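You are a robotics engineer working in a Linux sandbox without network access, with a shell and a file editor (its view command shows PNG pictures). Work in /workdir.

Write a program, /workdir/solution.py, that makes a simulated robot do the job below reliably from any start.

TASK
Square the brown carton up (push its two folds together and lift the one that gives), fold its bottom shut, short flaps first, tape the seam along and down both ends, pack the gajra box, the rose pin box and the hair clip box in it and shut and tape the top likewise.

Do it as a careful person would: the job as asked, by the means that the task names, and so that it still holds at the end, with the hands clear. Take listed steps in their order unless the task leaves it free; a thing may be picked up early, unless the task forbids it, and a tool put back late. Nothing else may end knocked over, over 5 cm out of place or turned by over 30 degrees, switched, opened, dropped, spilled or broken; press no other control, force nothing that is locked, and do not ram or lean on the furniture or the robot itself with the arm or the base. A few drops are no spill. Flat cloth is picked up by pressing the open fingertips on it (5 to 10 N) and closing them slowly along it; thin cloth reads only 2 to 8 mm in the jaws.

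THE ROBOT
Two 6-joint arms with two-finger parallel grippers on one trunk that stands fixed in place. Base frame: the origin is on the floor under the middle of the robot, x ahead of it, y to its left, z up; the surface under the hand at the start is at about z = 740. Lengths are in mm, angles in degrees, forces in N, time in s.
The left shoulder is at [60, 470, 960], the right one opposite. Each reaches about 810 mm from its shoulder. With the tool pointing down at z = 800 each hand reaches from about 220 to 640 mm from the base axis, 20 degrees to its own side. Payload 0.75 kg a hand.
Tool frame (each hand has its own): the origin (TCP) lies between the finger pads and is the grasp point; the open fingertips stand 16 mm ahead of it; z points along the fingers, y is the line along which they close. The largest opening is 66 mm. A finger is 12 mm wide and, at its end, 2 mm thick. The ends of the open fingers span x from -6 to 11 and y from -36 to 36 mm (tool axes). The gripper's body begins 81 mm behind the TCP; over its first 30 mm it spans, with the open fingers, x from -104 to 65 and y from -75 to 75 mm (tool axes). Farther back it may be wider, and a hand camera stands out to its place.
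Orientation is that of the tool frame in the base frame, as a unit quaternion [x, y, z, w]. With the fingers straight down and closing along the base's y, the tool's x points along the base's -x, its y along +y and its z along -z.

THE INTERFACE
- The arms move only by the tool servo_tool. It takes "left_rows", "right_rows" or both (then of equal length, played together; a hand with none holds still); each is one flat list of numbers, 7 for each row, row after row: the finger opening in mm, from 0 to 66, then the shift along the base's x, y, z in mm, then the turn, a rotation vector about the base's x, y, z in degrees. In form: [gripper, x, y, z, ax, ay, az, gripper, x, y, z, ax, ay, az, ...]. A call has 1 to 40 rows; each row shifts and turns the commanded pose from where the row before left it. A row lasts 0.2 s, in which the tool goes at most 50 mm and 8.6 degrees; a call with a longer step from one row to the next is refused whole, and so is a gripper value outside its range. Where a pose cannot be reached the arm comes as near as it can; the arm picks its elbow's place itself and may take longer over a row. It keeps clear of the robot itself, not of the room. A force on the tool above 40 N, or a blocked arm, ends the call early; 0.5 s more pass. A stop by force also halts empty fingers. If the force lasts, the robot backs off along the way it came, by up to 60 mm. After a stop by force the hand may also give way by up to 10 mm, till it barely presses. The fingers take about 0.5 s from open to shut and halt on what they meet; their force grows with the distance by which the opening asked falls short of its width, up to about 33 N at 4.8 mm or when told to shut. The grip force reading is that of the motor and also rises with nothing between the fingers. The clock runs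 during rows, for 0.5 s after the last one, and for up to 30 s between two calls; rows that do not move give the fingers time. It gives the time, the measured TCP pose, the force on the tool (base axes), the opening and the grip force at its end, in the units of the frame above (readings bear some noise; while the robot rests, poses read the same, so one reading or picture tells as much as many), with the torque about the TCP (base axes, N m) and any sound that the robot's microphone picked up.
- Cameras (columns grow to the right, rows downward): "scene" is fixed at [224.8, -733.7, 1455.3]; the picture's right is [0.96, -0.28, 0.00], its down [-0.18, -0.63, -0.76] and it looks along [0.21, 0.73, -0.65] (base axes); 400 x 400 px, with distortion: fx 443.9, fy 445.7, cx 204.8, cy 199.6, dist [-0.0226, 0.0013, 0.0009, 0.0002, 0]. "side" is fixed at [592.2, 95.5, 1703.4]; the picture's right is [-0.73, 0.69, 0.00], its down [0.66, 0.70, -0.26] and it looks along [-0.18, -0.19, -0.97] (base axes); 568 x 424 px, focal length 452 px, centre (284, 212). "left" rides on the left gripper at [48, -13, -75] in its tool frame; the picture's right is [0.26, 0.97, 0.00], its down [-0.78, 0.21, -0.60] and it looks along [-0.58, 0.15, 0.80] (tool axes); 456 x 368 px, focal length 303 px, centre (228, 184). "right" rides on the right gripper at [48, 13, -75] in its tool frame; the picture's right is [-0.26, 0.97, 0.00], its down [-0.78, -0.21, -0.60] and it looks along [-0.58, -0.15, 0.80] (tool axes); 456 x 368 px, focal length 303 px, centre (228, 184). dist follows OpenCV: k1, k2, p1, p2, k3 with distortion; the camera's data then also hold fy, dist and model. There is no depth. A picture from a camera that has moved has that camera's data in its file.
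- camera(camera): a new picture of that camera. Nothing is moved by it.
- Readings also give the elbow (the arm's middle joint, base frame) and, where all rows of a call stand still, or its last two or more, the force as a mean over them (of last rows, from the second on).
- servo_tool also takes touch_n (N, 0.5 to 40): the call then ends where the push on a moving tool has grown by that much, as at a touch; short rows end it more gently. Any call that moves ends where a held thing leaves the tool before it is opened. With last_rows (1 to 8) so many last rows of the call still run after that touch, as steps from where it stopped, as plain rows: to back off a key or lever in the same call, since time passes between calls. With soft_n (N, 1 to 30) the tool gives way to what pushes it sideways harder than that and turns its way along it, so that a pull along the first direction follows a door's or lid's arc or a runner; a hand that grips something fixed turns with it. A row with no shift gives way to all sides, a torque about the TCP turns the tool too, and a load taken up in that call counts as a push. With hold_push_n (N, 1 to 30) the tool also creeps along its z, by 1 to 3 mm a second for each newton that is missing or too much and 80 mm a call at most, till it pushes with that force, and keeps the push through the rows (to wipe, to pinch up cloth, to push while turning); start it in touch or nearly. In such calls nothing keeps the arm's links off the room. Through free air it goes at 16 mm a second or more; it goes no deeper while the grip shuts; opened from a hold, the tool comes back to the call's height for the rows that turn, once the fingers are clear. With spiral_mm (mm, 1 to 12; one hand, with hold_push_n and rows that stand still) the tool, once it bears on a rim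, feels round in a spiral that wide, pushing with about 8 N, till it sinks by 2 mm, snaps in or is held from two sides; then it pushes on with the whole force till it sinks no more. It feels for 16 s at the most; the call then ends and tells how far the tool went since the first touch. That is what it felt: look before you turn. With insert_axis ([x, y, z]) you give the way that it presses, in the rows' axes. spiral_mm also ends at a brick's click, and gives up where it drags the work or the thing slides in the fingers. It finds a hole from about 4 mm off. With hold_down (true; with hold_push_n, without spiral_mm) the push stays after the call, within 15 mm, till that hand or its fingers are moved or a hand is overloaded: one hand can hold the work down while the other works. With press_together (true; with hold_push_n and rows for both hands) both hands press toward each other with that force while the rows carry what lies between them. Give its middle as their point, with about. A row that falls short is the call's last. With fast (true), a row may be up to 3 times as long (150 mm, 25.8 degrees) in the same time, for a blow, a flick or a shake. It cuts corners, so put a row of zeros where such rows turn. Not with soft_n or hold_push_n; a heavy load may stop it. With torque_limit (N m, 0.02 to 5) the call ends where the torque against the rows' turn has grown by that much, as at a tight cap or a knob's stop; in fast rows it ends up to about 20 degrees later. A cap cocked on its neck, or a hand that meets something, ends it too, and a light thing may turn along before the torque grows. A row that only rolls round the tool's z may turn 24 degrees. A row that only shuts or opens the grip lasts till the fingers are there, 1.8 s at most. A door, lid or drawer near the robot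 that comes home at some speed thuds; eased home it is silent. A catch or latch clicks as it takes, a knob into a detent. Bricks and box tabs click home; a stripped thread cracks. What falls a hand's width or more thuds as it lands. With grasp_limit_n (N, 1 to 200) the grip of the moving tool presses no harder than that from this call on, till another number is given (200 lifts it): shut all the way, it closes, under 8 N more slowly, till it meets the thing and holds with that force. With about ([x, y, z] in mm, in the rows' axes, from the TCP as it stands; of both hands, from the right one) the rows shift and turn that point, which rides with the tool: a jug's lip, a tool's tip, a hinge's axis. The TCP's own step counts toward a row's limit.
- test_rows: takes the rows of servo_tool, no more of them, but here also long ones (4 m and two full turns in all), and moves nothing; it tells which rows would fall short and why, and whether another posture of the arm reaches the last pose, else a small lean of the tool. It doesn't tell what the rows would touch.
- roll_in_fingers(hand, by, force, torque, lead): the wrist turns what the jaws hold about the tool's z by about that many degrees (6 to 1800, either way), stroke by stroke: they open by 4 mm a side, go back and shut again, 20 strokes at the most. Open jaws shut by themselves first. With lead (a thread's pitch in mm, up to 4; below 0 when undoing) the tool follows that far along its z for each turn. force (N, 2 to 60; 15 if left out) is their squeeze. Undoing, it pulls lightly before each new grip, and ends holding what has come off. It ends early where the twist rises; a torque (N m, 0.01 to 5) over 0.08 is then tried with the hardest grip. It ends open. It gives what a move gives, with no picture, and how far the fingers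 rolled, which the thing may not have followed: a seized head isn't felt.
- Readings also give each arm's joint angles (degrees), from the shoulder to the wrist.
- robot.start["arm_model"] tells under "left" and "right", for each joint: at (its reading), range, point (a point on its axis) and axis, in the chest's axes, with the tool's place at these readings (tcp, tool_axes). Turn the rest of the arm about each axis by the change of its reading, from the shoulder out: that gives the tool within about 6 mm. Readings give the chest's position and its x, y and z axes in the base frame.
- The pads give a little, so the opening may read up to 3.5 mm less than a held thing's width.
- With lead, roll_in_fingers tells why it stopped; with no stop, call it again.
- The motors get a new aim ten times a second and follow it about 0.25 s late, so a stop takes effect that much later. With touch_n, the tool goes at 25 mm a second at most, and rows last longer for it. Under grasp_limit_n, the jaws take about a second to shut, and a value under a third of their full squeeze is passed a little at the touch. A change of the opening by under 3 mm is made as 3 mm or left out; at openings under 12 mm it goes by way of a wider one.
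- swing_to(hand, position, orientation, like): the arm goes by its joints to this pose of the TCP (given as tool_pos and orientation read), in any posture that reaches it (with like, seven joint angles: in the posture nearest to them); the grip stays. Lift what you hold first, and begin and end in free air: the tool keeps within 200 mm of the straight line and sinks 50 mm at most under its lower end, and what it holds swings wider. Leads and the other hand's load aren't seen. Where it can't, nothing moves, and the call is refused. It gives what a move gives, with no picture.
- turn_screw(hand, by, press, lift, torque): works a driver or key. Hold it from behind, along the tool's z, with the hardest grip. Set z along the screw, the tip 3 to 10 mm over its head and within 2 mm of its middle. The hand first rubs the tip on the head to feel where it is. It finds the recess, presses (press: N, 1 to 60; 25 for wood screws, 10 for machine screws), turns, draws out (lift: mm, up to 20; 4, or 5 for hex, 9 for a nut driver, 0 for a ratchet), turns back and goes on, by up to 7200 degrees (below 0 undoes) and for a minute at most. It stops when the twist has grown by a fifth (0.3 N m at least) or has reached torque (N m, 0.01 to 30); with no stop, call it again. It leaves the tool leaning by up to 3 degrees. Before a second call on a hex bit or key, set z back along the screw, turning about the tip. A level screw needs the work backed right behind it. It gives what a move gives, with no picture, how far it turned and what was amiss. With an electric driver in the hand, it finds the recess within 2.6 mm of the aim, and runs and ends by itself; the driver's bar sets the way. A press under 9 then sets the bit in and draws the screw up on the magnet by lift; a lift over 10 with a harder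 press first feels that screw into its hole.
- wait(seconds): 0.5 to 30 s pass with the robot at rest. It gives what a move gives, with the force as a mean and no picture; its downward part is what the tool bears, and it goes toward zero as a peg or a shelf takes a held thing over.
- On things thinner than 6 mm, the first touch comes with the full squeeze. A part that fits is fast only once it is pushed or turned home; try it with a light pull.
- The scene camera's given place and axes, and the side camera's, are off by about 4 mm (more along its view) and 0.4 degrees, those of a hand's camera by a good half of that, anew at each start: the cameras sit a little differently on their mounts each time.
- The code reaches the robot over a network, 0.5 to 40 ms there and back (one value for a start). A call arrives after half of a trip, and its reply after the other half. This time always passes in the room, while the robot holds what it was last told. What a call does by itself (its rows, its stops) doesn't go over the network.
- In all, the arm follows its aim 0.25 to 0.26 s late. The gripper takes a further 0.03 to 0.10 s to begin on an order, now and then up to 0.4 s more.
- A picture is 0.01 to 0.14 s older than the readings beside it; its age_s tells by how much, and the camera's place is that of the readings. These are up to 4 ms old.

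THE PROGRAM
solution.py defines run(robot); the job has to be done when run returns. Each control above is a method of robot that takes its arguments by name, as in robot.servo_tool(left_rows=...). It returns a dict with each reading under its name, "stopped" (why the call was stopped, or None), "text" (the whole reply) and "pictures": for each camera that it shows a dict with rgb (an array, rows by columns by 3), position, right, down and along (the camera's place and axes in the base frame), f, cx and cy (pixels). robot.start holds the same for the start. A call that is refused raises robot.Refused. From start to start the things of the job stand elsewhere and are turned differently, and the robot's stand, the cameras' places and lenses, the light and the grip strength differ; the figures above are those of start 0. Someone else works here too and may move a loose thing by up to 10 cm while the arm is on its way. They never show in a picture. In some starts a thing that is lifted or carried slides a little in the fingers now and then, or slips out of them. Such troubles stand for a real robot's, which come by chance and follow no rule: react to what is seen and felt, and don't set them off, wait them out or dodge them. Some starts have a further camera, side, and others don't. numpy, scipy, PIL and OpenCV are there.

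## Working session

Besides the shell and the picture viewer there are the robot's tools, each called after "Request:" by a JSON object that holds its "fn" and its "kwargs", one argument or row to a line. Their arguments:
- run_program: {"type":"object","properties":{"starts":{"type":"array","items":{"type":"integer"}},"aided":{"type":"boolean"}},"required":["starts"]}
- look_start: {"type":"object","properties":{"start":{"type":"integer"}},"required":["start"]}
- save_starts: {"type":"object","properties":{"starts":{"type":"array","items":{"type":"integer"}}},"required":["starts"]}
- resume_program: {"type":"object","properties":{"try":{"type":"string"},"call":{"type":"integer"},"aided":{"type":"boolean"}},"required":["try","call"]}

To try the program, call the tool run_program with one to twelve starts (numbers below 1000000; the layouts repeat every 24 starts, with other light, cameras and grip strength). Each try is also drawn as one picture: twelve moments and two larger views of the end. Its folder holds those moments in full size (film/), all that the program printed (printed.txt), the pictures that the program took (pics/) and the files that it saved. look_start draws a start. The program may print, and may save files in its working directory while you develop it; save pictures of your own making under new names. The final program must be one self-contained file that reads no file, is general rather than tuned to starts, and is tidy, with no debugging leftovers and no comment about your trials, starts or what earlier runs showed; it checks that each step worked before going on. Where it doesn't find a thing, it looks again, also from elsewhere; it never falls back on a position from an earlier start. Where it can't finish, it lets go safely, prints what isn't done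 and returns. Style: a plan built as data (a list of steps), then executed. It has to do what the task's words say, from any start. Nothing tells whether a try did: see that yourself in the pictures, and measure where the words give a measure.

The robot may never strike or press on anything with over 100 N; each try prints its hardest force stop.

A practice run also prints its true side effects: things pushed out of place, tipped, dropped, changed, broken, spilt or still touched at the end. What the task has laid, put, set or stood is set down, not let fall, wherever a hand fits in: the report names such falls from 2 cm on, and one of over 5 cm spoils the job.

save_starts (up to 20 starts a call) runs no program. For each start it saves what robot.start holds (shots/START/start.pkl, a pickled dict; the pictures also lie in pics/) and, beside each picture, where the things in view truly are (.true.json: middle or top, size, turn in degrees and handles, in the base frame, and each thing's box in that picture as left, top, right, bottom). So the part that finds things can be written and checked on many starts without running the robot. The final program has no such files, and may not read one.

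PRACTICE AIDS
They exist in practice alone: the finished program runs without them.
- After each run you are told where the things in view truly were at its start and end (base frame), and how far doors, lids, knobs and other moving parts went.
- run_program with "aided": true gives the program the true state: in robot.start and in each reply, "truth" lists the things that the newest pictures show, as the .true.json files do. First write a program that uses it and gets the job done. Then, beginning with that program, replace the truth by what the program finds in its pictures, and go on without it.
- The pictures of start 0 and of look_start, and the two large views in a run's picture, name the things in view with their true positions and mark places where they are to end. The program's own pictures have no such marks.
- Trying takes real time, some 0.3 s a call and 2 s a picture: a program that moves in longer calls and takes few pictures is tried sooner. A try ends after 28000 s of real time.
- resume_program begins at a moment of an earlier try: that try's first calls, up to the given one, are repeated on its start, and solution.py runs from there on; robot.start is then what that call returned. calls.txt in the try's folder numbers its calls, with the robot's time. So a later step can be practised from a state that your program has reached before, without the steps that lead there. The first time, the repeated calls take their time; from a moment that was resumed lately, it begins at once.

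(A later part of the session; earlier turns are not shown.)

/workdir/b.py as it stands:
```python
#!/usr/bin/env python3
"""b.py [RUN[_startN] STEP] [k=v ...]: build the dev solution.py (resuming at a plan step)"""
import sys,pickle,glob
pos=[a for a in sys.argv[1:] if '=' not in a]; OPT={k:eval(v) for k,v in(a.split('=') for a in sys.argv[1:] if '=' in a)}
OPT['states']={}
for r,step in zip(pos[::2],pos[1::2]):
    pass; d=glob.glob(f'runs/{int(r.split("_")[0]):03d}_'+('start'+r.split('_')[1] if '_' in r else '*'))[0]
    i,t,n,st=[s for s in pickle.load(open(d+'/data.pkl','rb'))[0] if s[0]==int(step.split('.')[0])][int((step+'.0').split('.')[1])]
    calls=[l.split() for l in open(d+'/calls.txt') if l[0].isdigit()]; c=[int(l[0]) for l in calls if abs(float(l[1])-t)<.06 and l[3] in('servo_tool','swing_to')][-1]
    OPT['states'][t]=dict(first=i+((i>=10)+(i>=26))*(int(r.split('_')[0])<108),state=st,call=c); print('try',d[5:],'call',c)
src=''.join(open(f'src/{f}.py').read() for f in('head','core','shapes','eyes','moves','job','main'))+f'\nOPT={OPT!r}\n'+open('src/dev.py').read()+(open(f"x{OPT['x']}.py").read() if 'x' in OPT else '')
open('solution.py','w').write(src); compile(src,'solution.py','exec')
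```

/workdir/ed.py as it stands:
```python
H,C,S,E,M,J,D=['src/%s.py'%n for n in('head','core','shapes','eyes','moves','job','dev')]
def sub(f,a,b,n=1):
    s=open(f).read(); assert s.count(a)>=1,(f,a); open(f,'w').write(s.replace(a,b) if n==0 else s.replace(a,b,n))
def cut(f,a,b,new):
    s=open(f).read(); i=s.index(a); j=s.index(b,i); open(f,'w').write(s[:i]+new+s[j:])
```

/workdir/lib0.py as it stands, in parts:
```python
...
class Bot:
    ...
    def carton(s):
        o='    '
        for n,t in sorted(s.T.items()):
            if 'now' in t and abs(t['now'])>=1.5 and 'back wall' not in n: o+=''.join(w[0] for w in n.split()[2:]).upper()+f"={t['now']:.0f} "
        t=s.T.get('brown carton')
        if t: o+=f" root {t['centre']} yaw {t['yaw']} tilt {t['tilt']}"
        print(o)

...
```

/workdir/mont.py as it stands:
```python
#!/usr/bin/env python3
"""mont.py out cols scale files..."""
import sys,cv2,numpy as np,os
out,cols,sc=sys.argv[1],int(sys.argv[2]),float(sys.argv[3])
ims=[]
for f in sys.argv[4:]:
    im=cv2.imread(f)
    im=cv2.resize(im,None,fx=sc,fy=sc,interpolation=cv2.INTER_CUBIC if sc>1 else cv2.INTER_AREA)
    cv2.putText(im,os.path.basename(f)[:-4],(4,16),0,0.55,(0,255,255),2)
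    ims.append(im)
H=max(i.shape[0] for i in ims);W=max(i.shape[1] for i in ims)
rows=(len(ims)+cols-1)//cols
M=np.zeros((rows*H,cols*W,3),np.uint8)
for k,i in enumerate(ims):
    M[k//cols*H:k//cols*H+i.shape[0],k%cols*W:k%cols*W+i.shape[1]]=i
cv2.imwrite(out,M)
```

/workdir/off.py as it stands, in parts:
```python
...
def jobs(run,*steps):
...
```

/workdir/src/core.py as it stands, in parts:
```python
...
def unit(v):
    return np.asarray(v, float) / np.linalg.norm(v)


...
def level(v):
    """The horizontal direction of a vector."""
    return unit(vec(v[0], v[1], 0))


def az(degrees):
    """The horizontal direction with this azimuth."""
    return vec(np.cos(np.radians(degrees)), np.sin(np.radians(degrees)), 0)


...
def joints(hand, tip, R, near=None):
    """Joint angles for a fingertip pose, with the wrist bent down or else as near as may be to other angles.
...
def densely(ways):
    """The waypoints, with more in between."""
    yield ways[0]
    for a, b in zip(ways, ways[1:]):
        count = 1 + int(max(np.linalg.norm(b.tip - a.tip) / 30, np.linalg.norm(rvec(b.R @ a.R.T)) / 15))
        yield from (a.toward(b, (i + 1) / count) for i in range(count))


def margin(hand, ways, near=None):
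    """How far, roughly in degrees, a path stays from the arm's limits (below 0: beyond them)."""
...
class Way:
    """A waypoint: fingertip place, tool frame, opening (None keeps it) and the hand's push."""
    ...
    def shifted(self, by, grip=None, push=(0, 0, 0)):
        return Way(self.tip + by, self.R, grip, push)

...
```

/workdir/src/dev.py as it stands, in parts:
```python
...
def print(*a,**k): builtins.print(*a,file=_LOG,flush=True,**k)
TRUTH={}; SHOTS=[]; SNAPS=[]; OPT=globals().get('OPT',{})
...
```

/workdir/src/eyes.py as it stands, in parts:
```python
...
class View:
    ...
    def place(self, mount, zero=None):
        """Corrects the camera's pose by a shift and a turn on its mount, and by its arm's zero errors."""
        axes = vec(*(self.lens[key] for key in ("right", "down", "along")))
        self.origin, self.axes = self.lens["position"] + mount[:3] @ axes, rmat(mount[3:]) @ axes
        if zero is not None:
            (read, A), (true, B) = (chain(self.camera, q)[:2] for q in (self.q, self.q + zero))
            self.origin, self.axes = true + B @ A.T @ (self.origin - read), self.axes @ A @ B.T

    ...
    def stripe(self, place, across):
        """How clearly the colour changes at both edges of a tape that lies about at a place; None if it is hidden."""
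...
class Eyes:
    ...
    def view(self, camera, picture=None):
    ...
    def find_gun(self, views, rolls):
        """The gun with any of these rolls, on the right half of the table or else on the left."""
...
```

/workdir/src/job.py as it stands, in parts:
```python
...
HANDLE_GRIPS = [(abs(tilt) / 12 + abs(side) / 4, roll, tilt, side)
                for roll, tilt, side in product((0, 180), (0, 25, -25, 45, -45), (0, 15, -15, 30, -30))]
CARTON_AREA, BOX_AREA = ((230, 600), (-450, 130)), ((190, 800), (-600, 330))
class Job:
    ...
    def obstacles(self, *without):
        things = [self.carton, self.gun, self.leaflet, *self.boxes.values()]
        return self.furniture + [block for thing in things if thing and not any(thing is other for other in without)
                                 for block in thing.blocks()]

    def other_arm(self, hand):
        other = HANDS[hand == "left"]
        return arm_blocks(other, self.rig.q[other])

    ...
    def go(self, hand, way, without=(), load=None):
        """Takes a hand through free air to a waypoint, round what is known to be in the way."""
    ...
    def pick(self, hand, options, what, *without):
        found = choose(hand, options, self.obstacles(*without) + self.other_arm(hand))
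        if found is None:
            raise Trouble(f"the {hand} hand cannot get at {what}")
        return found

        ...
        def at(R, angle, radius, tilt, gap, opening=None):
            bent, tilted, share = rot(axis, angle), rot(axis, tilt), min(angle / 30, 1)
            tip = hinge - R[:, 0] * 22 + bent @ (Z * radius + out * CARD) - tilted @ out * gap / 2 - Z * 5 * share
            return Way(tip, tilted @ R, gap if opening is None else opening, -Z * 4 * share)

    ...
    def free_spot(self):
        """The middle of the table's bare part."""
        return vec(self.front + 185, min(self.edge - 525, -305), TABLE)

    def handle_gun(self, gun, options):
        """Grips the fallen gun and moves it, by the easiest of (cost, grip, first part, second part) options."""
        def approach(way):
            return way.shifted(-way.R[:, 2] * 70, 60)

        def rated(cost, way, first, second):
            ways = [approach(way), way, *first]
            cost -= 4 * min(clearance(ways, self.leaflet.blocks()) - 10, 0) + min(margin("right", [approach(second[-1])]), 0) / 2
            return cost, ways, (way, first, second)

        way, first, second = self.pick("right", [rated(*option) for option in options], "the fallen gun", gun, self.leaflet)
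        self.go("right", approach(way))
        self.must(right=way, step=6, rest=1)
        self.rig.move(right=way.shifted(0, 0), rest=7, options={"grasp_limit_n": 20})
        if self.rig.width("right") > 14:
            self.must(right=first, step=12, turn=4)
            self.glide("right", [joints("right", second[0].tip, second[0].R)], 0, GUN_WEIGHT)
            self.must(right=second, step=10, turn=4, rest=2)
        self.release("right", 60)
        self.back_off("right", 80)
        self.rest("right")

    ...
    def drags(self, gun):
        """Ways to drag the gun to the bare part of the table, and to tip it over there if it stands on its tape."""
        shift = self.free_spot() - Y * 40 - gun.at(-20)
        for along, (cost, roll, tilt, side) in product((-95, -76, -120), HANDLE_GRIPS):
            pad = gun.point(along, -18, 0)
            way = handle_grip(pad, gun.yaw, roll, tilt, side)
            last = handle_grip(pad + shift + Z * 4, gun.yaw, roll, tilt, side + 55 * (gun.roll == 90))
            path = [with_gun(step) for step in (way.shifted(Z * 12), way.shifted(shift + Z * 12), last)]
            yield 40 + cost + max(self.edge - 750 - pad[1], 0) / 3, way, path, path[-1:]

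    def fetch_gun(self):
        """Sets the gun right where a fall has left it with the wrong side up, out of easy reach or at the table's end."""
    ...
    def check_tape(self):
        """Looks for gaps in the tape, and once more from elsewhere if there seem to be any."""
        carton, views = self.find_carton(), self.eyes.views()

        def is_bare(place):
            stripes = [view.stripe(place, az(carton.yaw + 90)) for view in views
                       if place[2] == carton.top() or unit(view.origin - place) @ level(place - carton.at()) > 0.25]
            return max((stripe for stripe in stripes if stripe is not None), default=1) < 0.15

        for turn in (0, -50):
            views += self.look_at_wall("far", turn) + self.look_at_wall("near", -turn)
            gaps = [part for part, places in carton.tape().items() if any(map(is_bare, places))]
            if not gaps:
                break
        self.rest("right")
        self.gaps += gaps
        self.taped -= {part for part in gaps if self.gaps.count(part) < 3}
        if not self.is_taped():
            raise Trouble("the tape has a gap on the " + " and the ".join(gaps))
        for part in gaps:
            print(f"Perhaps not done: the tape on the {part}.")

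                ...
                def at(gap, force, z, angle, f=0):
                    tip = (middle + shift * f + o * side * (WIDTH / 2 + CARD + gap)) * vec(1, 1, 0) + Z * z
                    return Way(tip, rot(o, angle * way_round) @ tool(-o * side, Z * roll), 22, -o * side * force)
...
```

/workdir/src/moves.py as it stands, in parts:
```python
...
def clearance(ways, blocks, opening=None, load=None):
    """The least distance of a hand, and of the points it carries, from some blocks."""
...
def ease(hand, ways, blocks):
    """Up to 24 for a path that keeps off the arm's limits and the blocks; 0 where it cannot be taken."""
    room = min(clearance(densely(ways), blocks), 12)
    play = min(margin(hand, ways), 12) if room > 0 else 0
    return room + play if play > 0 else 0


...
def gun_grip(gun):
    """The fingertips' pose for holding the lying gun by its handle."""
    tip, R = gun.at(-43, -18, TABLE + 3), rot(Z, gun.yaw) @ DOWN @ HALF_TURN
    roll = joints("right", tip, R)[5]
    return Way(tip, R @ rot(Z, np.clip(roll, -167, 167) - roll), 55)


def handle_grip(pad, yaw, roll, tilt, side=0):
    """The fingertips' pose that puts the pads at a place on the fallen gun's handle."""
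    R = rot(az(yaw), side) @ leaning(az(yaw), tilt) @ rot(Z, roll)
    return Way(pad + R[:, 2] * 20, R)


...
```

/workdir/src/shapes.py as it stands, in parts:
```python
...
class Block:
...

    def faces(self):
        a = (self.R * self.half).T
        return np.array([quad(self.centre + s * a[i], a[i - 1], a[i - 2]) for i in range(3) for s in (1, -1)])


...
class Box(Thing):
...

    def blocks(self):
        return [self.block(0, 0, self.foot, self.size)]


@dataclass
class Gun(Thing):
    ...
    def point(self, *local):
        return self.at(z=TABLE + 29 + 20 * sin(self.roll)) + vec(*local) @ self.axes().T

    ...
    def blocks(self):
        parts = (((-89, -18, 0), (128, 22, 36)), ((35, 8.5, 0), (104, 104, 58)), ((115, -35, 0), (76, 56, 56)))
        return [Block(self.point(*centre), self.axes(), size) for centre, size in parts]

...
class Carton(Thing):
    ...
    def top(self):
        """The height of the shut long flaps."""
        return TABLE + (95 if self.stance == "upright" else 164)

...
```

View /workdir/m.png

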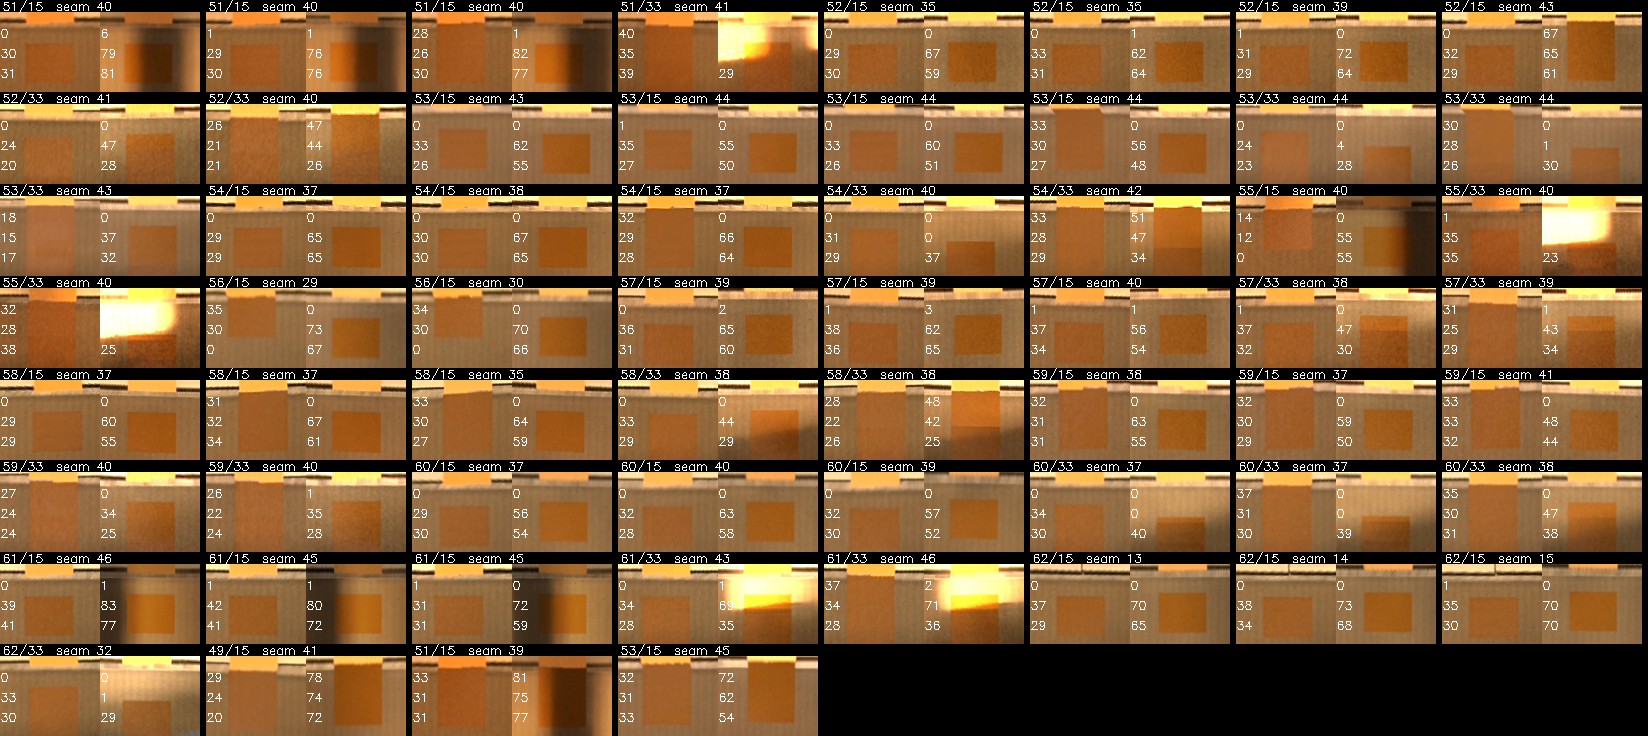

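```bash
cd /workdir && python3 - <<'E'
from ed import *
cut(J,'        def is_bare(place):','        for turn in (0, -50):','''        def is_bare(place):
            normal, least = (Z, 0.2) if place[2] == carton.top() else (level(place - carton.at()), 0.09)
            stripes = [view.stripe(place, az(carton.yaw + 90)) for view in views if unit(view.origin - place) @ normal > 0.25]
            return max((stripe for stripe in stripes if stripe is not None), default=1) < least

''')
E
tail -32 runs/123_start56/log.txt | cut -c1-230; sed -n 1,96p src/moves.py; ls runs/123_start56/pics | tail -4
```

```text
== 14 end_taping  [1099|485] L[376 38 908] e[-1 2 3] F[0 -1 29] g50 R[342 8 1157] e[1 0 -5] F[-1 0 -6] g20 lag44 T 365,-20,160 sh90 f90,90,90,90 roller[19. -4. 44.] lean13 sw2 tw3 rel[-1. 1. 2.] in[-204. 31. -32.]
   STOPPED stopped (right hand): the held thing left the tool; the commanded pose is now the measured one
!! TROUBLE ['end_taping:1918', 'put_gun:1782', 'swing:333']
   [1107|489] L[390 66 961] e[1 2 -4] F[-1 0 0] g50 lag28 R[394 -304 997] e[0 0 0] F[0 0 0] g0 T 365,-20,160 sh90 f90,90,90,90 roller[106. -160. -122.] lean-119 sw80 tw5 rel[ 57. -124. 33.] in[-112. 197. -241.]
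Trying to shut and tape the bottom: stopped (right hand): the held thing left the tool.
== 10 fetch_gun  [1124|497] T 365,-20,160 sh90 f90,90,90,90 roller[102. -157. -131.] lean-122 sw81 tw-4 rel[-83. 152. 3.] in[-211. 154. -275.]
  gun red t 231,-273,80 err 0,8,0
!! TROUBLE ['fetch_gun:1738', 'handle_gun:1695', 'pick:1100']
   [1124|500] T 365,-20,160 sh90 f90,90,90,90 roller[102. -157. -131.] lean-122 sw81 tw-4 rel[-83. 152. 3.] in[-211. 154. -275.]
Trying to shut and tape the bottom: the right hand cannot get at the fallen gun.
== 10 fetch_gun  [1145|504] T 365,-20,160 sh90 f90,90,90,90 roller[102. -157. -131.] lean-122 sw81 tw-4 rel[-83. 152. 3.] in[-211. 154. -275.]
  gun red t 231,-273,80 err 0,8,0
!! TROUBLE ['fetch_gun:1738', 'handle_gun:1695', 'pick:1100']
   [1145|507] T 365,-20,160 sh90 f90,90,90,90 roller[102. -157. -131.] lean-122 sw81 tw-4 rel[-83. 152. 3.] in[-211. 154. -275.]
Trying to shut and tape the bottom: the right hand cannot get at the fallen gun.
== 10 fetch_gun  [1166|511] T 365,-20,160 sh90 f90,90,90,90 roller[102. -157. -131.] lean-122 sw81 tw-4 rel[-83. 152. 3.] in[-211. 154. -275.]
  gun red t 231,-273,80 err 0,8,0
!! TROUBLE ['fetch_gun:1738', 'handle_gun:1695', 'pick:1100']
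   [1166|514] T 365,-20,160 sh90 f90,90,90,90 roller[102. -157. -131.] lean-122 sw81 tw-4 rel[-83. 152. 3.] in[-211. 154. -275.]
Trying to shut and tape the bottom: the right hand cannot get at the fallen gun.
== 10 fetch_gun  [1187|518] T 365,-20,160 sh90 f90,90,90,90 roller[102. -157. -131.] lean-122 sw81 tw-4 rel[-83. 152. 3.] in[-211. 154. -275.]
  gun red t 231,-273,80 err 0,8,0
!! TROUBLE ['fetch_gun:1738', 'handle_gun:1695', 'pick:1100']
   [1187|521] T 365,-20,160 sh90 f90,90,90,90 roller[102. -157. -131.] lean-122 sw81 tw-4 rel[-83. 152. 3.] in[-211. 154. -275.]
Trying to shut and tape the bottom: the right hand cannot get at the fallen gun.
== 10 fetch_gun  [1209|525] T 365,-20,160 sh90 f90,90,90,90 roller[102. -157. -131.] lean-122 sw81 tw-4 rel[-83. 152. 3.] in[-211. 154. -275.]
  gun red t 231,-273,80 err 0,8,0
!! TROUBLE ['fetch_gun:1738', 'handle_gun:1695', 'pick:1100']
   [1209|528] T 365,-20,160 sh90 f90,90,90,90 roller[102. -157. -131.] lean-122 sw81 tw-4 rel[-83. 152. 3.] in[-211. 154. -275.]
!! FAILED RuntimeError('the right hand cannot get at the fallen gun') ['run:2334', 'execute:2148', 'f:2327']
[1209|530] T 365,-20,160 sh90 f90,90,90,90 roller[102. -157. -131.] lean-122 sw81 tw-4 rel[-83. 152. 3.] in[-211. 154. -275.]
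real 1680s

# ---------------------------------------------------------------- planning free moves


def clearance(ways, blocks, opening=None, load=None):
    """The least distance of a hand, and of the points it carries, from some blocks."""
    points = []
    for way in ways:
        opening = opening if way.grip is None else way.grip
        local = hand_points(opening or 0) if load is None else np.r_[hand_points(opening or 0), load]
        points.append(way.tip + local @ way.R.T)
    return min([block.distance(np.concatenate(points)).min() for block in blocks], default=np.inf)


def ease(hand, ways, blocks):
    """Up to 24 for a path that keeps off the arm's limits and the blocks; 0 where it cannot be taken."""
    room = min(clearance(densely(ways), blocks), 12)
    play = min(margin(hand, ways), 12) if room > 0 else 0
    return room + play if play > 0 else 0


def choose(hand, options, blocks=()):
    """Of (cost, waypoints, result) options, the result that is easiest for its cost."""
    best = (-np.inf, None)
    for cost, ways, result in sorted(options, key=lambda option: option[0]):
        if 24 - cost <= best[0]:
            break
        value = ease(hand, ways, blocks)
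        if value and value - cost > best[0]:
            best = (value - cost, result)
    return best[1]


def joint_path(hand, stops):
    """Joint angles in small steps through these postures."""
    path = []
    for a, b in zip(stops, stops[1:]):
        count = 1 + int(np.abs((b - a) / vec(4, 5, 5, 7, 7, 7)).max())
        path += [a + (b - a) * t for t in np.arange(1, count + 1) / count]
    return path


def route(hand, first, last, blocks, opening, load=None):
    """Postures to pass between two postures so as to keep clear of the blocks."""
    def lifted(q, height):
        tip, R = chain(hand, q)[:2]
        return joints(hand, tip + Z * height, R, q)

    def room(path):
        return clearance([Way(*chain(hand, q)[:2]) for q in path], blocks, opening, load)

    enough, best = min(25, room([first, last]) - 3), (-np.inf, [first, last])
    for up, over, back in sorted(product((0, 50, 110, 180), (0, 50, 110, 180), (0, 15, 35)),
                                 key=lambda option: option[0] + option[1] + 6 * option[2]):
        a, b = lifted(first, up), lifted(last, over)
        stops = [first, a, (a + b) / 2 - vec(0, back, 0, 0, 0, 0), b, last]
        if all(np.all(np.abs(q - stop)[3:] < 45) and q[4] < max(122, stop[4] + 1) for q, stop in ((a, first), (b, last))):
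            best = max(best, (room(joint_path(hand, stops)), stops), key=lambda option: option[0])
        if best[0] >= enough:
            break
    return best[1]


def touch_down(way):
    """Waypoints that ease a hand down onto something hard and then build up its push."""
    return ([way.shifted(Z * height, way.grip) for height in range(15, -1, -3)]
            + [way.shifted(0, way.grip, way.push * share) for share in (0.3, 0.65, 1)])


def viewpoint(hand, target, R, distance):
    """The waypoint from which a hand's camera has a place in the middle of its picture."""
    return Way(target - R @ (SIGHT[hand] * distance + LENS[hand]), R, 66)


def box_grip(box, tilt=0, along=0, side=0, depth=20):
    """The fingertips' pose for holding a box across its width."""
    return Way(box.at(along, 0, box.foot + box.size[2] - depth), rot(az(box.yaw), side) @ leaning(az(box.yaw), tilt))


def in_hand(thing, way):
    """The corners of a thing that is gripped at a waypoint, in the tool's axes."""
    return (thing.corners() - way.tip) @ way.R


def carried(way, frame):
    """A function that gives the waypoint for other places of a frame (origin, axes) that is fixed to the hand."""
    tip, R = frame[1].T @ (way.tip - frame[0]), frame[1].T @ way.R
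    return lambda origin, axes, **more: Way(origin + axes @ tip, axes @ R, **more)


def wall_frame(carton):
    """The frame of the long wall by which the carton is stood up and carried."""
    (hinge, out), k = carton.hinge("right"), carton.frame()[3]
    return hinge, np.column_stack([np.cross(out, k), out, k])


566_side.json
566_side.png
567_scene.json
567_scene.png
```

```bash
cd /workdir && P=runs/123_start56/pics; python3 mont.py m.png 2 1 $P/566_side.png $P/567_scene.png; cat > t55.py <<'E'
exec(open('off.py').read())
for tag,job,feed in list(jobs('123_start56',10))[-1:]:
    g=job.find_gun(); print(g,job.front,job.edge,job.gun_home,job.free_spot(),TRUTH['red tape gun'])
    way=gun_grip(g); print(ease("right",[way,way.shifted(Z*40)],job.obstacles(g)[1:]),margin('right',[way]),joints('right',way.tip,way.R))
    L=[]
    for cost,way,first,second in job.drags(g):
        ways=[way.shifted(-way.R[:,2]*70,60),way,*first]
        L.append((round(clearance(densely(ways),job.obstacles(g,job.leaflet))),round(margin('right',ways)),round(margin('right',ways[:2])),round(cost),joints('right',way.tip,way.R)))
    for l in sorted(L,key=lambda l:-min(l[:2]))[:6]: print(l)
    for l in sorted(L,key=lambda l:-min(l[0],l[2]))[:4]: print(l)
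E
python3 t55.py; grep -h -A4 "left the tool" runs/1[12]*_start*/log.txt | grep -c TROUBLE; grep -A8 -h "left the tool" runs/1[012]*_start*/log.txt | grep -E "^  gun red" | head -30
```

```text
Gun(x=np.float64(231.49101927851288), y=np.float64(-272.8867352458317), yaw=np.float64(80.5), roll=180) 214 226.0 Gun(x=np.float64(416.0), y=np.float64(-481.5), yaw=np.float64(2.5), roll=0) [ 399. -305.  740.] {'name': 'red tape gun', 'centre': [231.0, -281.0, 767.0], 'size': [307.0, 125.0, 58.0], 'yaw': 80.0, 'tilt': 175, 'foot_top_z': [724.0, 810.0], 'handles': [[198.0, -370.0, 759.0]], 'n': 527}
0 4.740664241418926 [ 40.  13. 145.   0.  21. 139.]
(-16, 14, 14, 46, array([ 45.,  23., 136.,  -4.,  51., -36.]))
(-16, 1, 1, 50, array([  8.,  23., 149.,  52.,  43.,  65.]))
(-16, 14, 14, 46, array([ 45.,  23., 136.,  -4.,  51., 144.]))
(-17, 10, 10, 48, array([ 25.,  21., 140.,  23.,  47., -76.]))
(-17, 20, 21, 50, array([ 38.,  28., 129.,   4.,  60., -52.]))
(-17, 21, 28, 51, array([ 47.,  37., 121.,  -6.,  74., -42.]))
(-16, 14, 14, 46, array([ 45.,  23., 136.,  -4.,  51., -36.]))
(-16, 1, 1, 50, array([  8.,  23., 149.,  52.,  43.,  65.]))
(-16, 14, 14, 46, array([ 45.,  23., 136.,  -4.,  51., 144.]))
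(-17, 10, 10, 48, array([ 25.,  21., 140.,  23.,  47., -76.]))
32
  gun red t 692,-561,69 err 231,-134,53
  gun red t 472,-511,1 err 4,6,1
  gun red t 439,-476,-14 err 6,-1,-1
  gun red t 669,-148,60 err 135,135,17
  gun red t 671,-149,58 err 137,134,16
  gun red t 405,-533,330 err 2,-49,-14
  gun red t 654,-384,84 err 15,2,4
  gun red t 667,-383,82 err 15,0,3
  gun red t 512,-578,121 err 7,-11,0
  gun red t 704,-501,114 err 2,-6,-4
  gun red t 408,-638,133 err -7,0,-2
  gun red t 447,-598,20 err 2,-8,18
  gun red t 559,-718,-74 err 79,-175,-7
  gun red t 500,-303,125 err 0,8,1
  gun red t 500,-303,125 err 0,8,1
  gun red t 500,-303,125 err 0,8,1
  gun red t 406,-475,8 err 5,8,2
  gun red t 329,-265,114 err 1,7,0
  gun red t 329,-265,114 err 1,7,0
  gun red t 329,-265,114 err 1,7,0
  gun red t 405,-475,8 err 4,8,2
  gun red t 405,-475,8 err 4,8,2
  gun red t 496,-493,-54 err -1,-6,-2
  gun red t 624,-490,-34 err 7,-4,-2
  gun red t 508,-339,80 err -6,4,1
  gun red t 508,-339,80 err -6,4,1
  gun red t 523,-356,132 err -8,3,0
  gun red t 523,-357,131 err -8,2,0
  gun red t 487,-229,82 err -16,-125,-35
  gun red t 544,-279,-106 err -6,-1,2
```

View /workdir/m.png

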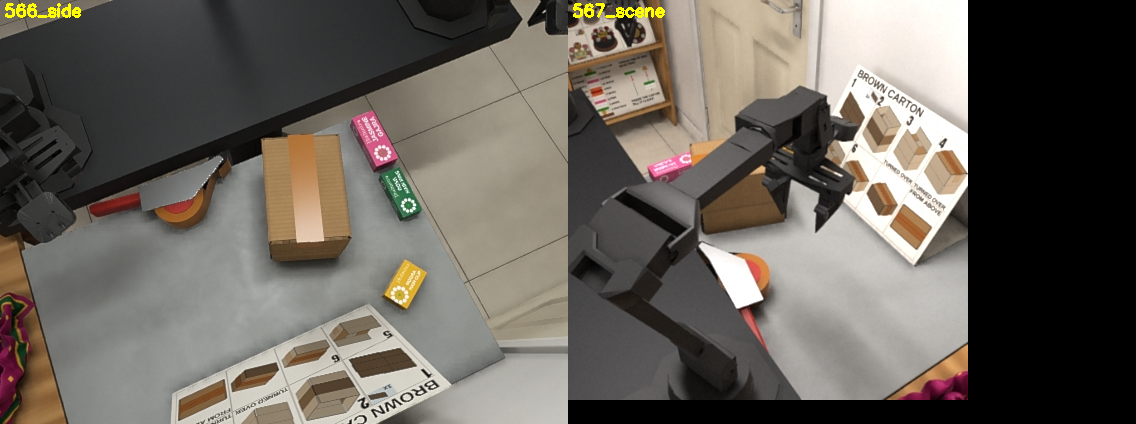

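```bash
cd /workdir && sed -n '/def grips/,/def find_stance/p' src/job.py; sed -n '/def push_aside/,$p' src/job.py
```

```text
    def grips(self, box, depth=20):
        for turn, tilt, along, side in product((0, 180), (0, 15, 30, 42, -15), (0, -15), (0, -10, 10)):
            turned = replace(box, yaw=box.yaw + turn)
            way = box_grip(turned, tilt, along, side, depth)
            yield (abs(tilt) / 8 + abs(along) / 4 + abs(side) / 2, [way.shifted(Z * 50, 66), way.shifted(0, 66)],
                   (turned, dict(tilt=tilt, along=along, side=side, depth=depth)))

    def pull_closer(self, box):
        """Drags a box that cannot be gripped where it lies toward the left shoulder."""
        top, others = box.at(z=TABLE + box.size[2]), self.obstacles(box)
        for hand in HANDS:
            options = []
            for heading, tilt in product(range(60, 200, 15), (30, 42)):
                moved = replace(box, x=box.x + 70 * cos(heading), y=box.y + 70 * sin(heading))
                way = Way(top, leaning(level(top - SHOULDER[hand]), tilt), 24, -Z * 6)
                ways = [way.shifted(Z * 40, 24), way, way.shifted(az(heading) * 70, 24, way.push + az(heading) * 2)]
                if self.is_free(moved, others[2:], 3):
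                    options.append((abs(wrap(heading - azimuth(SHOULDER["left"] - top))) / 5, ways, ways))
            ways = choose(hand, options, others)
            if ways:
                self.go(hand, ways[0])
                self.must(**{hand: touch_down(ways[1]) + [ways[2], ways[2].shifted(Z * 50)]}, step=8)
                return self.rest(hand)
        raise Trouble(f"neither hand gets at the {box.name}")

    def take_box(self, hand, name, choices):
        """Grips and lifts a box. Returns it, turned as the grip takes it, and the grip."""
        for attempt in range(5):
            box = self.find_box(name) if attempt else self.boxes[name]
            found = choose(hand, choices(box), self.obstacles(box))
            if not found:
                self.pull_closer(box)
                continue
            turned, grip = found
            self.go(hand, box_grip(turned, **grip).shifted(Z * 45, 66))
            seen = self.eyes.close_look(hand, turned)
            if not seen:
                self.rest(hand)
                continue
            way = box_grip(seen, **grip)
            self.must(**{hand: [way.shifted(Z * 35), way]}, step=8, rest=1)
            self.rig.move(**{hand: way.shifted(0, 0)}, rest=7, options={"grasp_limit_n": 9})
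            if abs(self.rig.width(hand) - box.size[1]) < 7:
                self.held[hand] = (seen, {**grip, "side": 0})
                self.must(**{hand: way.shifted(Z * 55)}, step=10)
                return self.held[hand]
            if abs(self.rig.width(hand) - box.size[2]) < 7:
                self.boxes[name] = replace(box, size=box.size[[0, 2, 1]])
            self.must(**{hand: [way.shifted(0, 66)] * 3 + [way.shifted(Z * 55)]}, step=10)
            self.rest(hand)
        raise Trouble(f"the {name} could not be gripped")

    def put_box(self, hand, box, grip):
        way = box_grip(box, **grip)
        self.go(hand, way.shifted(Z * 50), [self.boxes[box.name]], in_hand(box, way))
        self.must(**{hand: way.shifted(-Z)}, step=8, rest=1)
        self.release(hand, 66)
        self.must(**{hand: way.shifted(Z * 55)}, step=12)
        self.boxes[box.name] = box

    def is_free(self, box, blocks, gap):
        rim = np.array([box.at(a * box.size[0] / 2, b * box.size[1] / 2, TABLE + 4)
                        for a in np.linspace(-1, 1, 7) for b in (-1, 1)])
        return (rim[:, 0].min() > self.front + 4 and rim[:, 1].max() < self.edge - 4
                and all(block.distance(rim).min() > gap for block in blocks))

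    def parking(self, box, grip):
        """A place for a box at the table's left edge, out of the way of the work."""
        others = self.obstacles(self.boxes[box.name])[2:]
        area, options = self.work_area(), []
        for x, inward, yaw in product(np.arange(30, 480, 10), (32, 40, 55, 70, 100, 130), range(0, 360, 30)):
            spot = replace(box, x=self.front + x, y=self.edge - inward, yaw=yaw)
            if self.is_free(spot, area, 0) and self.is_free(spot, others, 14):
                way = box_grip(spot, **grip)
                options.append((x / 20 + inward / 6, [way.shifted(Z * 50, 66), way.shifted(0, 66)], spot))
        return choose("left", options, self.obstacles(self.boxes[box.name]))

    def clear_table(self):
        """Moves the boxes that lie where the carton will be worked on, or out of reach."""
        if self.carton.is_open():
            return
        for attempt in range(10):
            views = self.eyes.views()
            boxes = sorted((self.find_box(name, views) for name in BOXES), key=lambda box: box.x)
            in_the_way = [box for box in boxes
                          if min(block.distance(box.corners()).min() for block in self.work_area()) < -4]
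            far = [box for box in boxes if not choose("left", self.grips(box), self.obstacles(*boxes))]
            if in_the_way:
                box, grip = self.take_box("left", in_the_way[0].name, self.grips)
                self.put_box("left", self.parking(box, grip) or box, grip)
                self.rest("left")
            elif far:
                self.pull_closer(far[0])
            else:
                return
        raise Trouble("there is no room for the boxes")

    # ------------------------------------------------------------ squaring up

    def find_stance(self):
    def push_aside(self):
        """Pushes the shut carton to the right, where both hands get at its long walls."""
        def beside(carton, gap):
            o = carton.hinge("left")[1]
            return Way(carton.at(z=850) + o * (78 + gap), leaning(-o, 50), 66)

        spot = self.fold_spot(-110)
        for attempt in range(4):
            carton = self.find_carton()
            room = carton.at(0, WIDTH / 2 + HAND)[0] - SHOULDER["right"][0]
            if carton.stance == "upright" or carton.y < spot.y + 25 and (room > 210 or carton.y < spot.y - 35):
                return
            distance = max(carton.y - spot.y, 35)
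            yaw = min(carton.yaw + distance / 4, 178 + max(345 - carton.x, 0) / 3)
            x, y, _ = carton.at() + az((carton.yaw + yaw) / 2 + 90) * distance
            goal = replace(carton, x=x, y=y, yaw=yaw)
            self.go("left", beside(carton, 25))
            self.must(left=[beside(carton, 0), beside(goal, 0), beside(goal, 30)], step=6)
            self.carton = goal
            self.rest("left")
        raise Trouble("the carton does not slide")

    def turn_over(self):
        """Clamps the long walls between both hands and rolls the carton over."""
        carton, goal = self.carton, self.fold_spot()
        if carton.stance == "upright":
            return
        o, middle, height = carton.hinge("left")[1], carton.at(z=829), 826
        shift = (goal.at() - carton.at()) * vec(1, 0, 0)
        best = (-np.inf, None)
        for way_round, rolls in product((1, -1), product((1, -1), repeat=2)):
            paths = {}
            for hand, side, roll in zip(HANDS, (1, -1), rolls):
                def at(gap, force, z, angle, f=0):
                    tip = (middle + shift * f + o * side * (WIDTH / 2 + CARD + gap)) * vec(1, 1, 0) + Z * z
                    return Way(tip, rot(o, angle * way_round) @ tool(-o * side, Z * roll), 22, -o * side * force)
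                paths[hand] = ([at(22, 0, 829, 0), at(0, 8, 829, 0), at(0, 8, 865, 0)]
                               + [at(0, 8, 895, angle, angle / 180) for angle in range(20, 161, 20)]
                               + [at(0, 8, 865, 180, 1), at(0, 8, height, 180, 1), at(25, 0, height, 180, 1)])
            play = sum(min(margin(hand, path), clearance(path, self.obstacles(carton)[1:]), 20) for hand, path in paths.items())
            best = max(best, (play, paths), key=lambda option: option[0])
        paths = best[1]
        for hand in HANDS:
            self.go(hand, paths[hand][0])
        self.confirm(carton)
        self.must(**{hand: path[1] for hand, path in paths.items()}, step=4, rest=3)
        self.must(**{hand: path[2:-1] for hand, path in paths.items()}, step=8, turn=5, rest=2)
        self.carton, self.taped, self.gaps = Carton(goal.x, carton.y, carton.yaw, "upright", 90), set(), []
        self.must(**{hand: path[-1] for hand, path in paths.items()}, step=3, rest=1)
        self.rest()
        self.find_carton()

    def bend_left_flap(self, tilts, stroke, leave):
        """Strokes the left flap with the left fingertips. The stroke and the way back are given outward and upward
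        from the crease, the stroke with its push."""
        (hinge, o), options = self.carton.hinge("left"), []
        for turn, tilt in product((0, 15, 30, -15), tilts):
            R = leaning(rot(Z, turn) @ -o, tilt)
            ways = [Way(hinge + o * a + Z * b, R, 0, o * c + Z * d) for a, b, c, d in stroke]
            options.append((abs(turn) / 10 + abs(tilt - tilts[0]) / 5, ways, ways))
        ways = self.pick("left", options, "the long flap", self.carton)
        self.go("left", ways[0])
        self.must(left=ways[1:], step=5, rest=15)
        self.must(left=[Way(hinge + o * a + Z * b, ways[0].R) for a, b in leave], step=10)

    def open_flap(self):
        """Bends the left long flap outward to make room for the hand."""
        self.find_carton()
        hold = self.hold_right_flap(self.pack_spot(), -8)
        self.bend_left_flap((35, 45, 25), ((-15, 95, 0, 0), (-25, 50, 0, 0), (5, 42, 2, 0), (30, 28, 2, -2),
                                           (42, 5, 0, -4), (42, -18, 0, -4)), ((42, 27), (42, 82)))
        self.carton.left = -60
        self.rest("left")
        self.carry(self.pack_spot(), hold)
        self.rest("right")
        if self.find_carton("left").left > -35:
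            raise Trouble("the long flap does not stay open")

    def raise_flap(self):
        """Pushes the left long flap back up against the folded short ones."""
        self.find_carton()
        hold = self.hold_right_flap(self.seam_spot(), 15)
        self.bend_left_flap((65, 55), ((110, -15, 0, 0), (52, -12, 0, 0), (50, 12, -1, 1), (35, 36, -2, 1),
                                       (5, 48, -3, 0), (-12, 48, -4, 0)), ((30, 48), (85, 55)))
        self.carton.left = -15
        self.rest("left")
        self.carry(self.seam_spot(), hold, 4)
        self.rest("right")
        if self.find_carton("left").left < -35:
            raise Trouble("the long flap does not stay up")

    def hand_over(self, name):
        """The left hand sets a box down beside the carton, where the right one can grip it."""
        self.bring_to(self.pack_spot())
        for attempt in range(4):
            if name in self.boxes and self.carton.blocks()[0].distance(self.find_box(name).at(z=800)) < -20:
                self.packed.append(self.boxes.pop(name))
            if name not in self.boxes:
                return
            others = self.obstacles(self.boxes[name])
            if choose("right", self.packing_grips(self.boxes[name]), others):
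                return
            box, grip = self.take_box("left", name, self.grips)
            options = []
            for x, inside, yaw in product(np.arange(30, 200, 15), (15, 30, 45, 70), range(0, 360, 20)):
                y = SHOULDER["right"][1] + np.sqrt((597 - inside)**2 - (self.front + x - SHOULDER["right"][0])**2)
                spot = replace(box, x=self.front + x, y=y, yaw=yaw)
                if self.is_free(spot, others[2:], 12):
                    value = max(ease("right", [way.shifted(shift, 66) for shift in (X * 8, Y * 8, -Y * 12)], others)
                                for _, (_, way), _ in self.packing_grips(spot))
                    way = box_grip(spot, **grip)
                    options.append((2 * (24 - value), [way.shifted(Z * 50, 66), way.shifted(0, 66)], spot))
            self.put_box("left", choose("left", options, others) or box, grip)
            self.rest("left")
        raise Trouble(f"the {name} does not get to the right hand")

    def pack(self, name, slot):
        """Puts a box in crosswise. At the carton's ends the hand has to tilt."""
        if name not in self.boxes:
            return
        carton = self.find_carton()
        box, grip = self.take_box("right", name, self.packing_grips)
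        t, o = az(carton.yaw), carton.hinge("left")[1]
        upright = box_grip(replace(box, x=carton.x, y=carton.y, yaw=azimuth(o), foot=TABLE + 2 * CARD), **grip)
        seat = Way(upright.tip + t * 57 * slot + Z * (10 * abs(slot) + 3) + o * ((WIDTH - box.size[0]) / 4 - 9),
                   rot(np.cross(Z, t), -25 * slot) @ upright.R)
        up = seat.R[:, 2] / seat.R[2, 2]
        ways = [seat.shifted(up * height + o * across)
                for height, across in ((185, 24), (145, 24), (105, 0), (50, 0), (30, 0), (15, 0), (0, 0))]
        self.go("right", ways[0], [self.boxes[name]], in_hand(box, box_grip(box, **grip)))
        self.confirm(carton)
        for part in (ways[1:4], ways[4:5], ways[5:6]):
            self.must(right=part, step=7, rest=1)
            if self.rig.lag("right")[2] > 4 and self.rig.force("right")[2] > 7:
                raise Trouble(f"the {name} does not go down into the carton")
        self.must(right=ways[6], step=6, rest=1)
        if abs(self.rig.width("right") - box.size[1]) > 7:
            raise Trouble(f"the {name} has slipped out")
        self.release("right", min(box.size[1] + 12, 66))
        self.packed.append(self.boxes.pop(name))
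        self.must(right=[way.shifted(0) for way in ways[3::-1]], step=12)
        self.rest("right")

    def packing_grips(self, box):
        for turn in (0, 180):
            turned, grip = replace(box, yaw=box.yaw + turn), dict(tilt=0, along=12, side=0, depth=15)
            way = box_grip(turned, **grip)
            yield 0, [way.shifted(Z * 50, 66), way.shifted(0, 66)], (turned, grip)
```

```bash
cd /workdir && cat > e71.py <<'E'
from ed import *
sub(J,'product((0, 180), (0, 25, -25, 45, -45), (0, 15, -15, 30, -30))]','product((0, 180), (0, 25, -25, 45, -45), range(-45, 46, 15))]')
sub(J,'''            return way.shifted(-way.R[:, 2] * 70, 60)
''','''            return way.shifted(-way.R[:, 2] * 70, way.grip)
''')
sub(J,'''        for along, (cost, roll, tilt, side) in product((-95, -76, -120), HANDLE_GRIPS):
            pad = gun.point(along, -18, 0)
            way = handle_grip(pad, gun.yaw, roll, tilt, side)
''','''        for (along, opening), (cost, roll, tilt, side) in product(((-95, 60), (-76, 60), (-120, 60), (-66, 38)), HANDLE_GRIPS):
            pad = gun.point(along, -18, 0)
            way = handle_grip(pad, gun.yaw, roll, tilt, side).shifted(0, opening)
''')
sub(J,'yield 40 + cost + max(','yield 100 - opening + cost + max(')
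sub(M,'return Way(pad + R[:, 2] * 20, R)','return Way(pad + R[:, 2] * 20, R, 60)')
sub('t55.py','*70,60)','*70,way.grip)')
E
python3 e71.py; python3 t55.py | tail -10; grep -n -A12 "^def hand_points" src/core.py src/shapes.py | cut -c1-170; grep -n -A16 "^class Way" src/core.py | cut -c1-150
```

```text
(-5, 2, 2, 72, array([ 10.,  23., 148.,  53.,  43.,  66.]))
(-6, 11, 11, 70, array([ 26.,  22., 139.,  24.,  47., -74.]))
(-6, 10, 10, 75, array([   7.,   31.,  140.,   45.,   56., -104.]))
(-6, 22, 22, 72, array([ 40.,  29., 128.,   4.,  62., -51.]))
(-6, 11, 11, 70, array([ 26.,  22., 139.,  24.,  47., 106.]))
(-6, 10, 10, 75, array([  7.,  31., 140.,  45.,  56.,  76.]))
(-5, 2, 2, 72, array([ 10.,  23., 148.,  53.,  43.,  66.]))
(-6, 11, 11, 70, array([ 26.,  22., 139.,  24.,  47., -74.]))
(-6, 10, 10, 75, array([   7.,   31.,  140.,   45.,   56., -104.]))
(-6, 22, 22, 72, array([ 40.,  29., 128.,   4.,  62., -51.]))
src/shapes.py:200:def hand_points(opening):
src/shapes.py-201-    """Points on the outside of a gripper, from the fingertips in the tool's axes."""
src/shapes.py-202-    points = [(x, side * (opening / 2 + 2 + 0.31 * d), -d) for d in (0, 15, 30, 48, 65)
src/shapes.py-203-              for x in (-6 - 0.34 * d, 0, 6 + 0.43 * d) for side in (1, -1)]
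src/shapes.py-204-    points += [(x, y, -d) for d in (88, 111) for x in (-33, 0, 33) for y in (-75, -38, 0, 38, 75)]
src/shapes.py-205-    points += [(65, y, -d) for d in (81, 111) for y in (-25, 0, 25)]
src/shapes.py-206-    points += [(x, y, -d) for d in (111, 151) for x in (-55, -108) for y in (-22, 22)]
src/shapes.py-207-    points += [(x, y, -d) for d in (165, 216) for x, y in 28 * SIGNS]
src/shapes.py-208-    return np.array(points)
src/shapes.py-209-
src/shapes.py-210-
src/shapes.py-211-def arm_blocks(hand, q):
src/shapes.py-212-    """A gripper's fingers, body and cameras, its wrist and its forearm."""
159:class Way:
160-    """A waypoint: fingertip place, tool frame, opening (None keeps it) and the hand's push."""
161-
162-    def __init__(self, tip, R, grip=None, push=(0, 0, 0)):
163-        self.tip, self.R, self.grip, self.push = np.asarray(tip, float), R, grip, np.asarray(push, float)
164-
165-    def shifted(self, by, grip=None, push=(0, 0, 0)):
166-        return Way(self.tip + by, self.R, grip, push)
167-
168-    def toward(self, end, share):
169-        return Way(self.tip + (end.tip - self.tip) * share, slerp(self.R, end.R, share),
170-                   self.grip if end.grip is None else end.grip, self.push + (end.push - self.push) * share)
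171-
172-
173-class Trouble(Exception):
174-    """A step did not work."""
175-
```

```bash
cd /workdir && python3 - <<'E'
from ed import *
cut(J,'        def rated(cost, way, first, second):','        self.go("right", approach(way))','''        def rated(cost, way, first, second):
            ways = [approach(way), way, *first]
            cost -= 4 * min(clearance(ways, [plate, *self.leaflet.blocks()]) - 10, 0)
            cost -= min(margin("right", [approach(second[-1])]), 0) / 2
            return cost, ways, (way, first, second)

        plate = self.furniture[1]
        options = [rated(*option) for option in options]
        way, first, second = self.pick("right", options, "the fallen gun", gun, plate, self.leaflet)
''')
cut(J,'        things = [self.carton, self.gun, self.leaflet','    def other_arm','''        things = [*self.furniture, self.carton, self.gun, self.leaflet, *self.boxes.values()]
        things = [thing for thing in things if thing and not any(thing is other for other in without)]
        return [block for thing in things for block in thing.blocks()]

''')
sub(S,'    def faces(self):','''    def blocks(self):
        return [self]

    def faces(self):''')
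E
sed -n 1,45p src/shapes.py; cat >> t55.py <<'E'
    job.go=lambda h,w:print('go',w.tip,w.R[:,2]*100,w.grip) or exit()
    job.fetch_gun()
E
python3 t55.py | tail -1; OMP_NUM_THREADS=1 ./dry2.py 2 5 2>&1 | cut -c1-600; ./b.py cap=5 cap1=3 wp=1
```

```text
# ---------------------------------------------------------------- the things

BOXES = {"gajra box": vec(125, 52, 36), "hair clip box": vec(85, 50, 34), "rose pin box": vec(105, 45, 30)}
CARD = 3.5
LENGTH, WIDTH, FLAP = 200.0, 140.0, 70.0
GUN_WEIGHT, ROLLER = Z * 3.3, 12.0
SIDES, SHORT = ("near", "right", "far", "left"), ("near", "far")
SIGNS = np.array([(1, 1), (1, -1), (-1, -1), (-1, 1)])


def quad(middle, a, b):
    return middle + SIGNS[:, :1] * a + SIGNS[:, 1:] * b


class Block:
    """A solid cuboid."""

    def __init__(self, centre, R, size):
        self.centre, self.R, self.half = np.asarray(centre, float), R, np.asarray(size, float) / 2

    def distance(self, points):
        beyond = np.abs((points - self.centre) @ self.R) - self.half
        return np.linalg.norm(np.maximum(beyond, 0), axis=-1) + np.minimum(beyond.max(axis=-1), 0)

    def blocks(self):
        return [self]

    def faces(self):
        a = (self.R * self.half).T
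        return np.array([quad(self.centre + s * a[i], a[i - 1], a[i - 2]) for i in range(3) for s in (1, -1)])


@dataclass
class Thing:
    """Something whose middle is at x, y and whose long side has the azimuth yaw."""
    x: float
    y: float
    yaw: float

    def at(self, along=0, across=0, z=TABLE):
        return vec(self.x, self.y, z) + az(self.yaw) * along + az(self.yaw + 90) * across

    def block(self, along, across, low, size):
        return Block(self.at(along, across, low + size[2] / 2), rot(Z, self.yaw), size)
go [ 229. -318.  804.] [-52. -34. -78.] 38
L2 (11s) 
L5 (13s) 3 pull, pull
```

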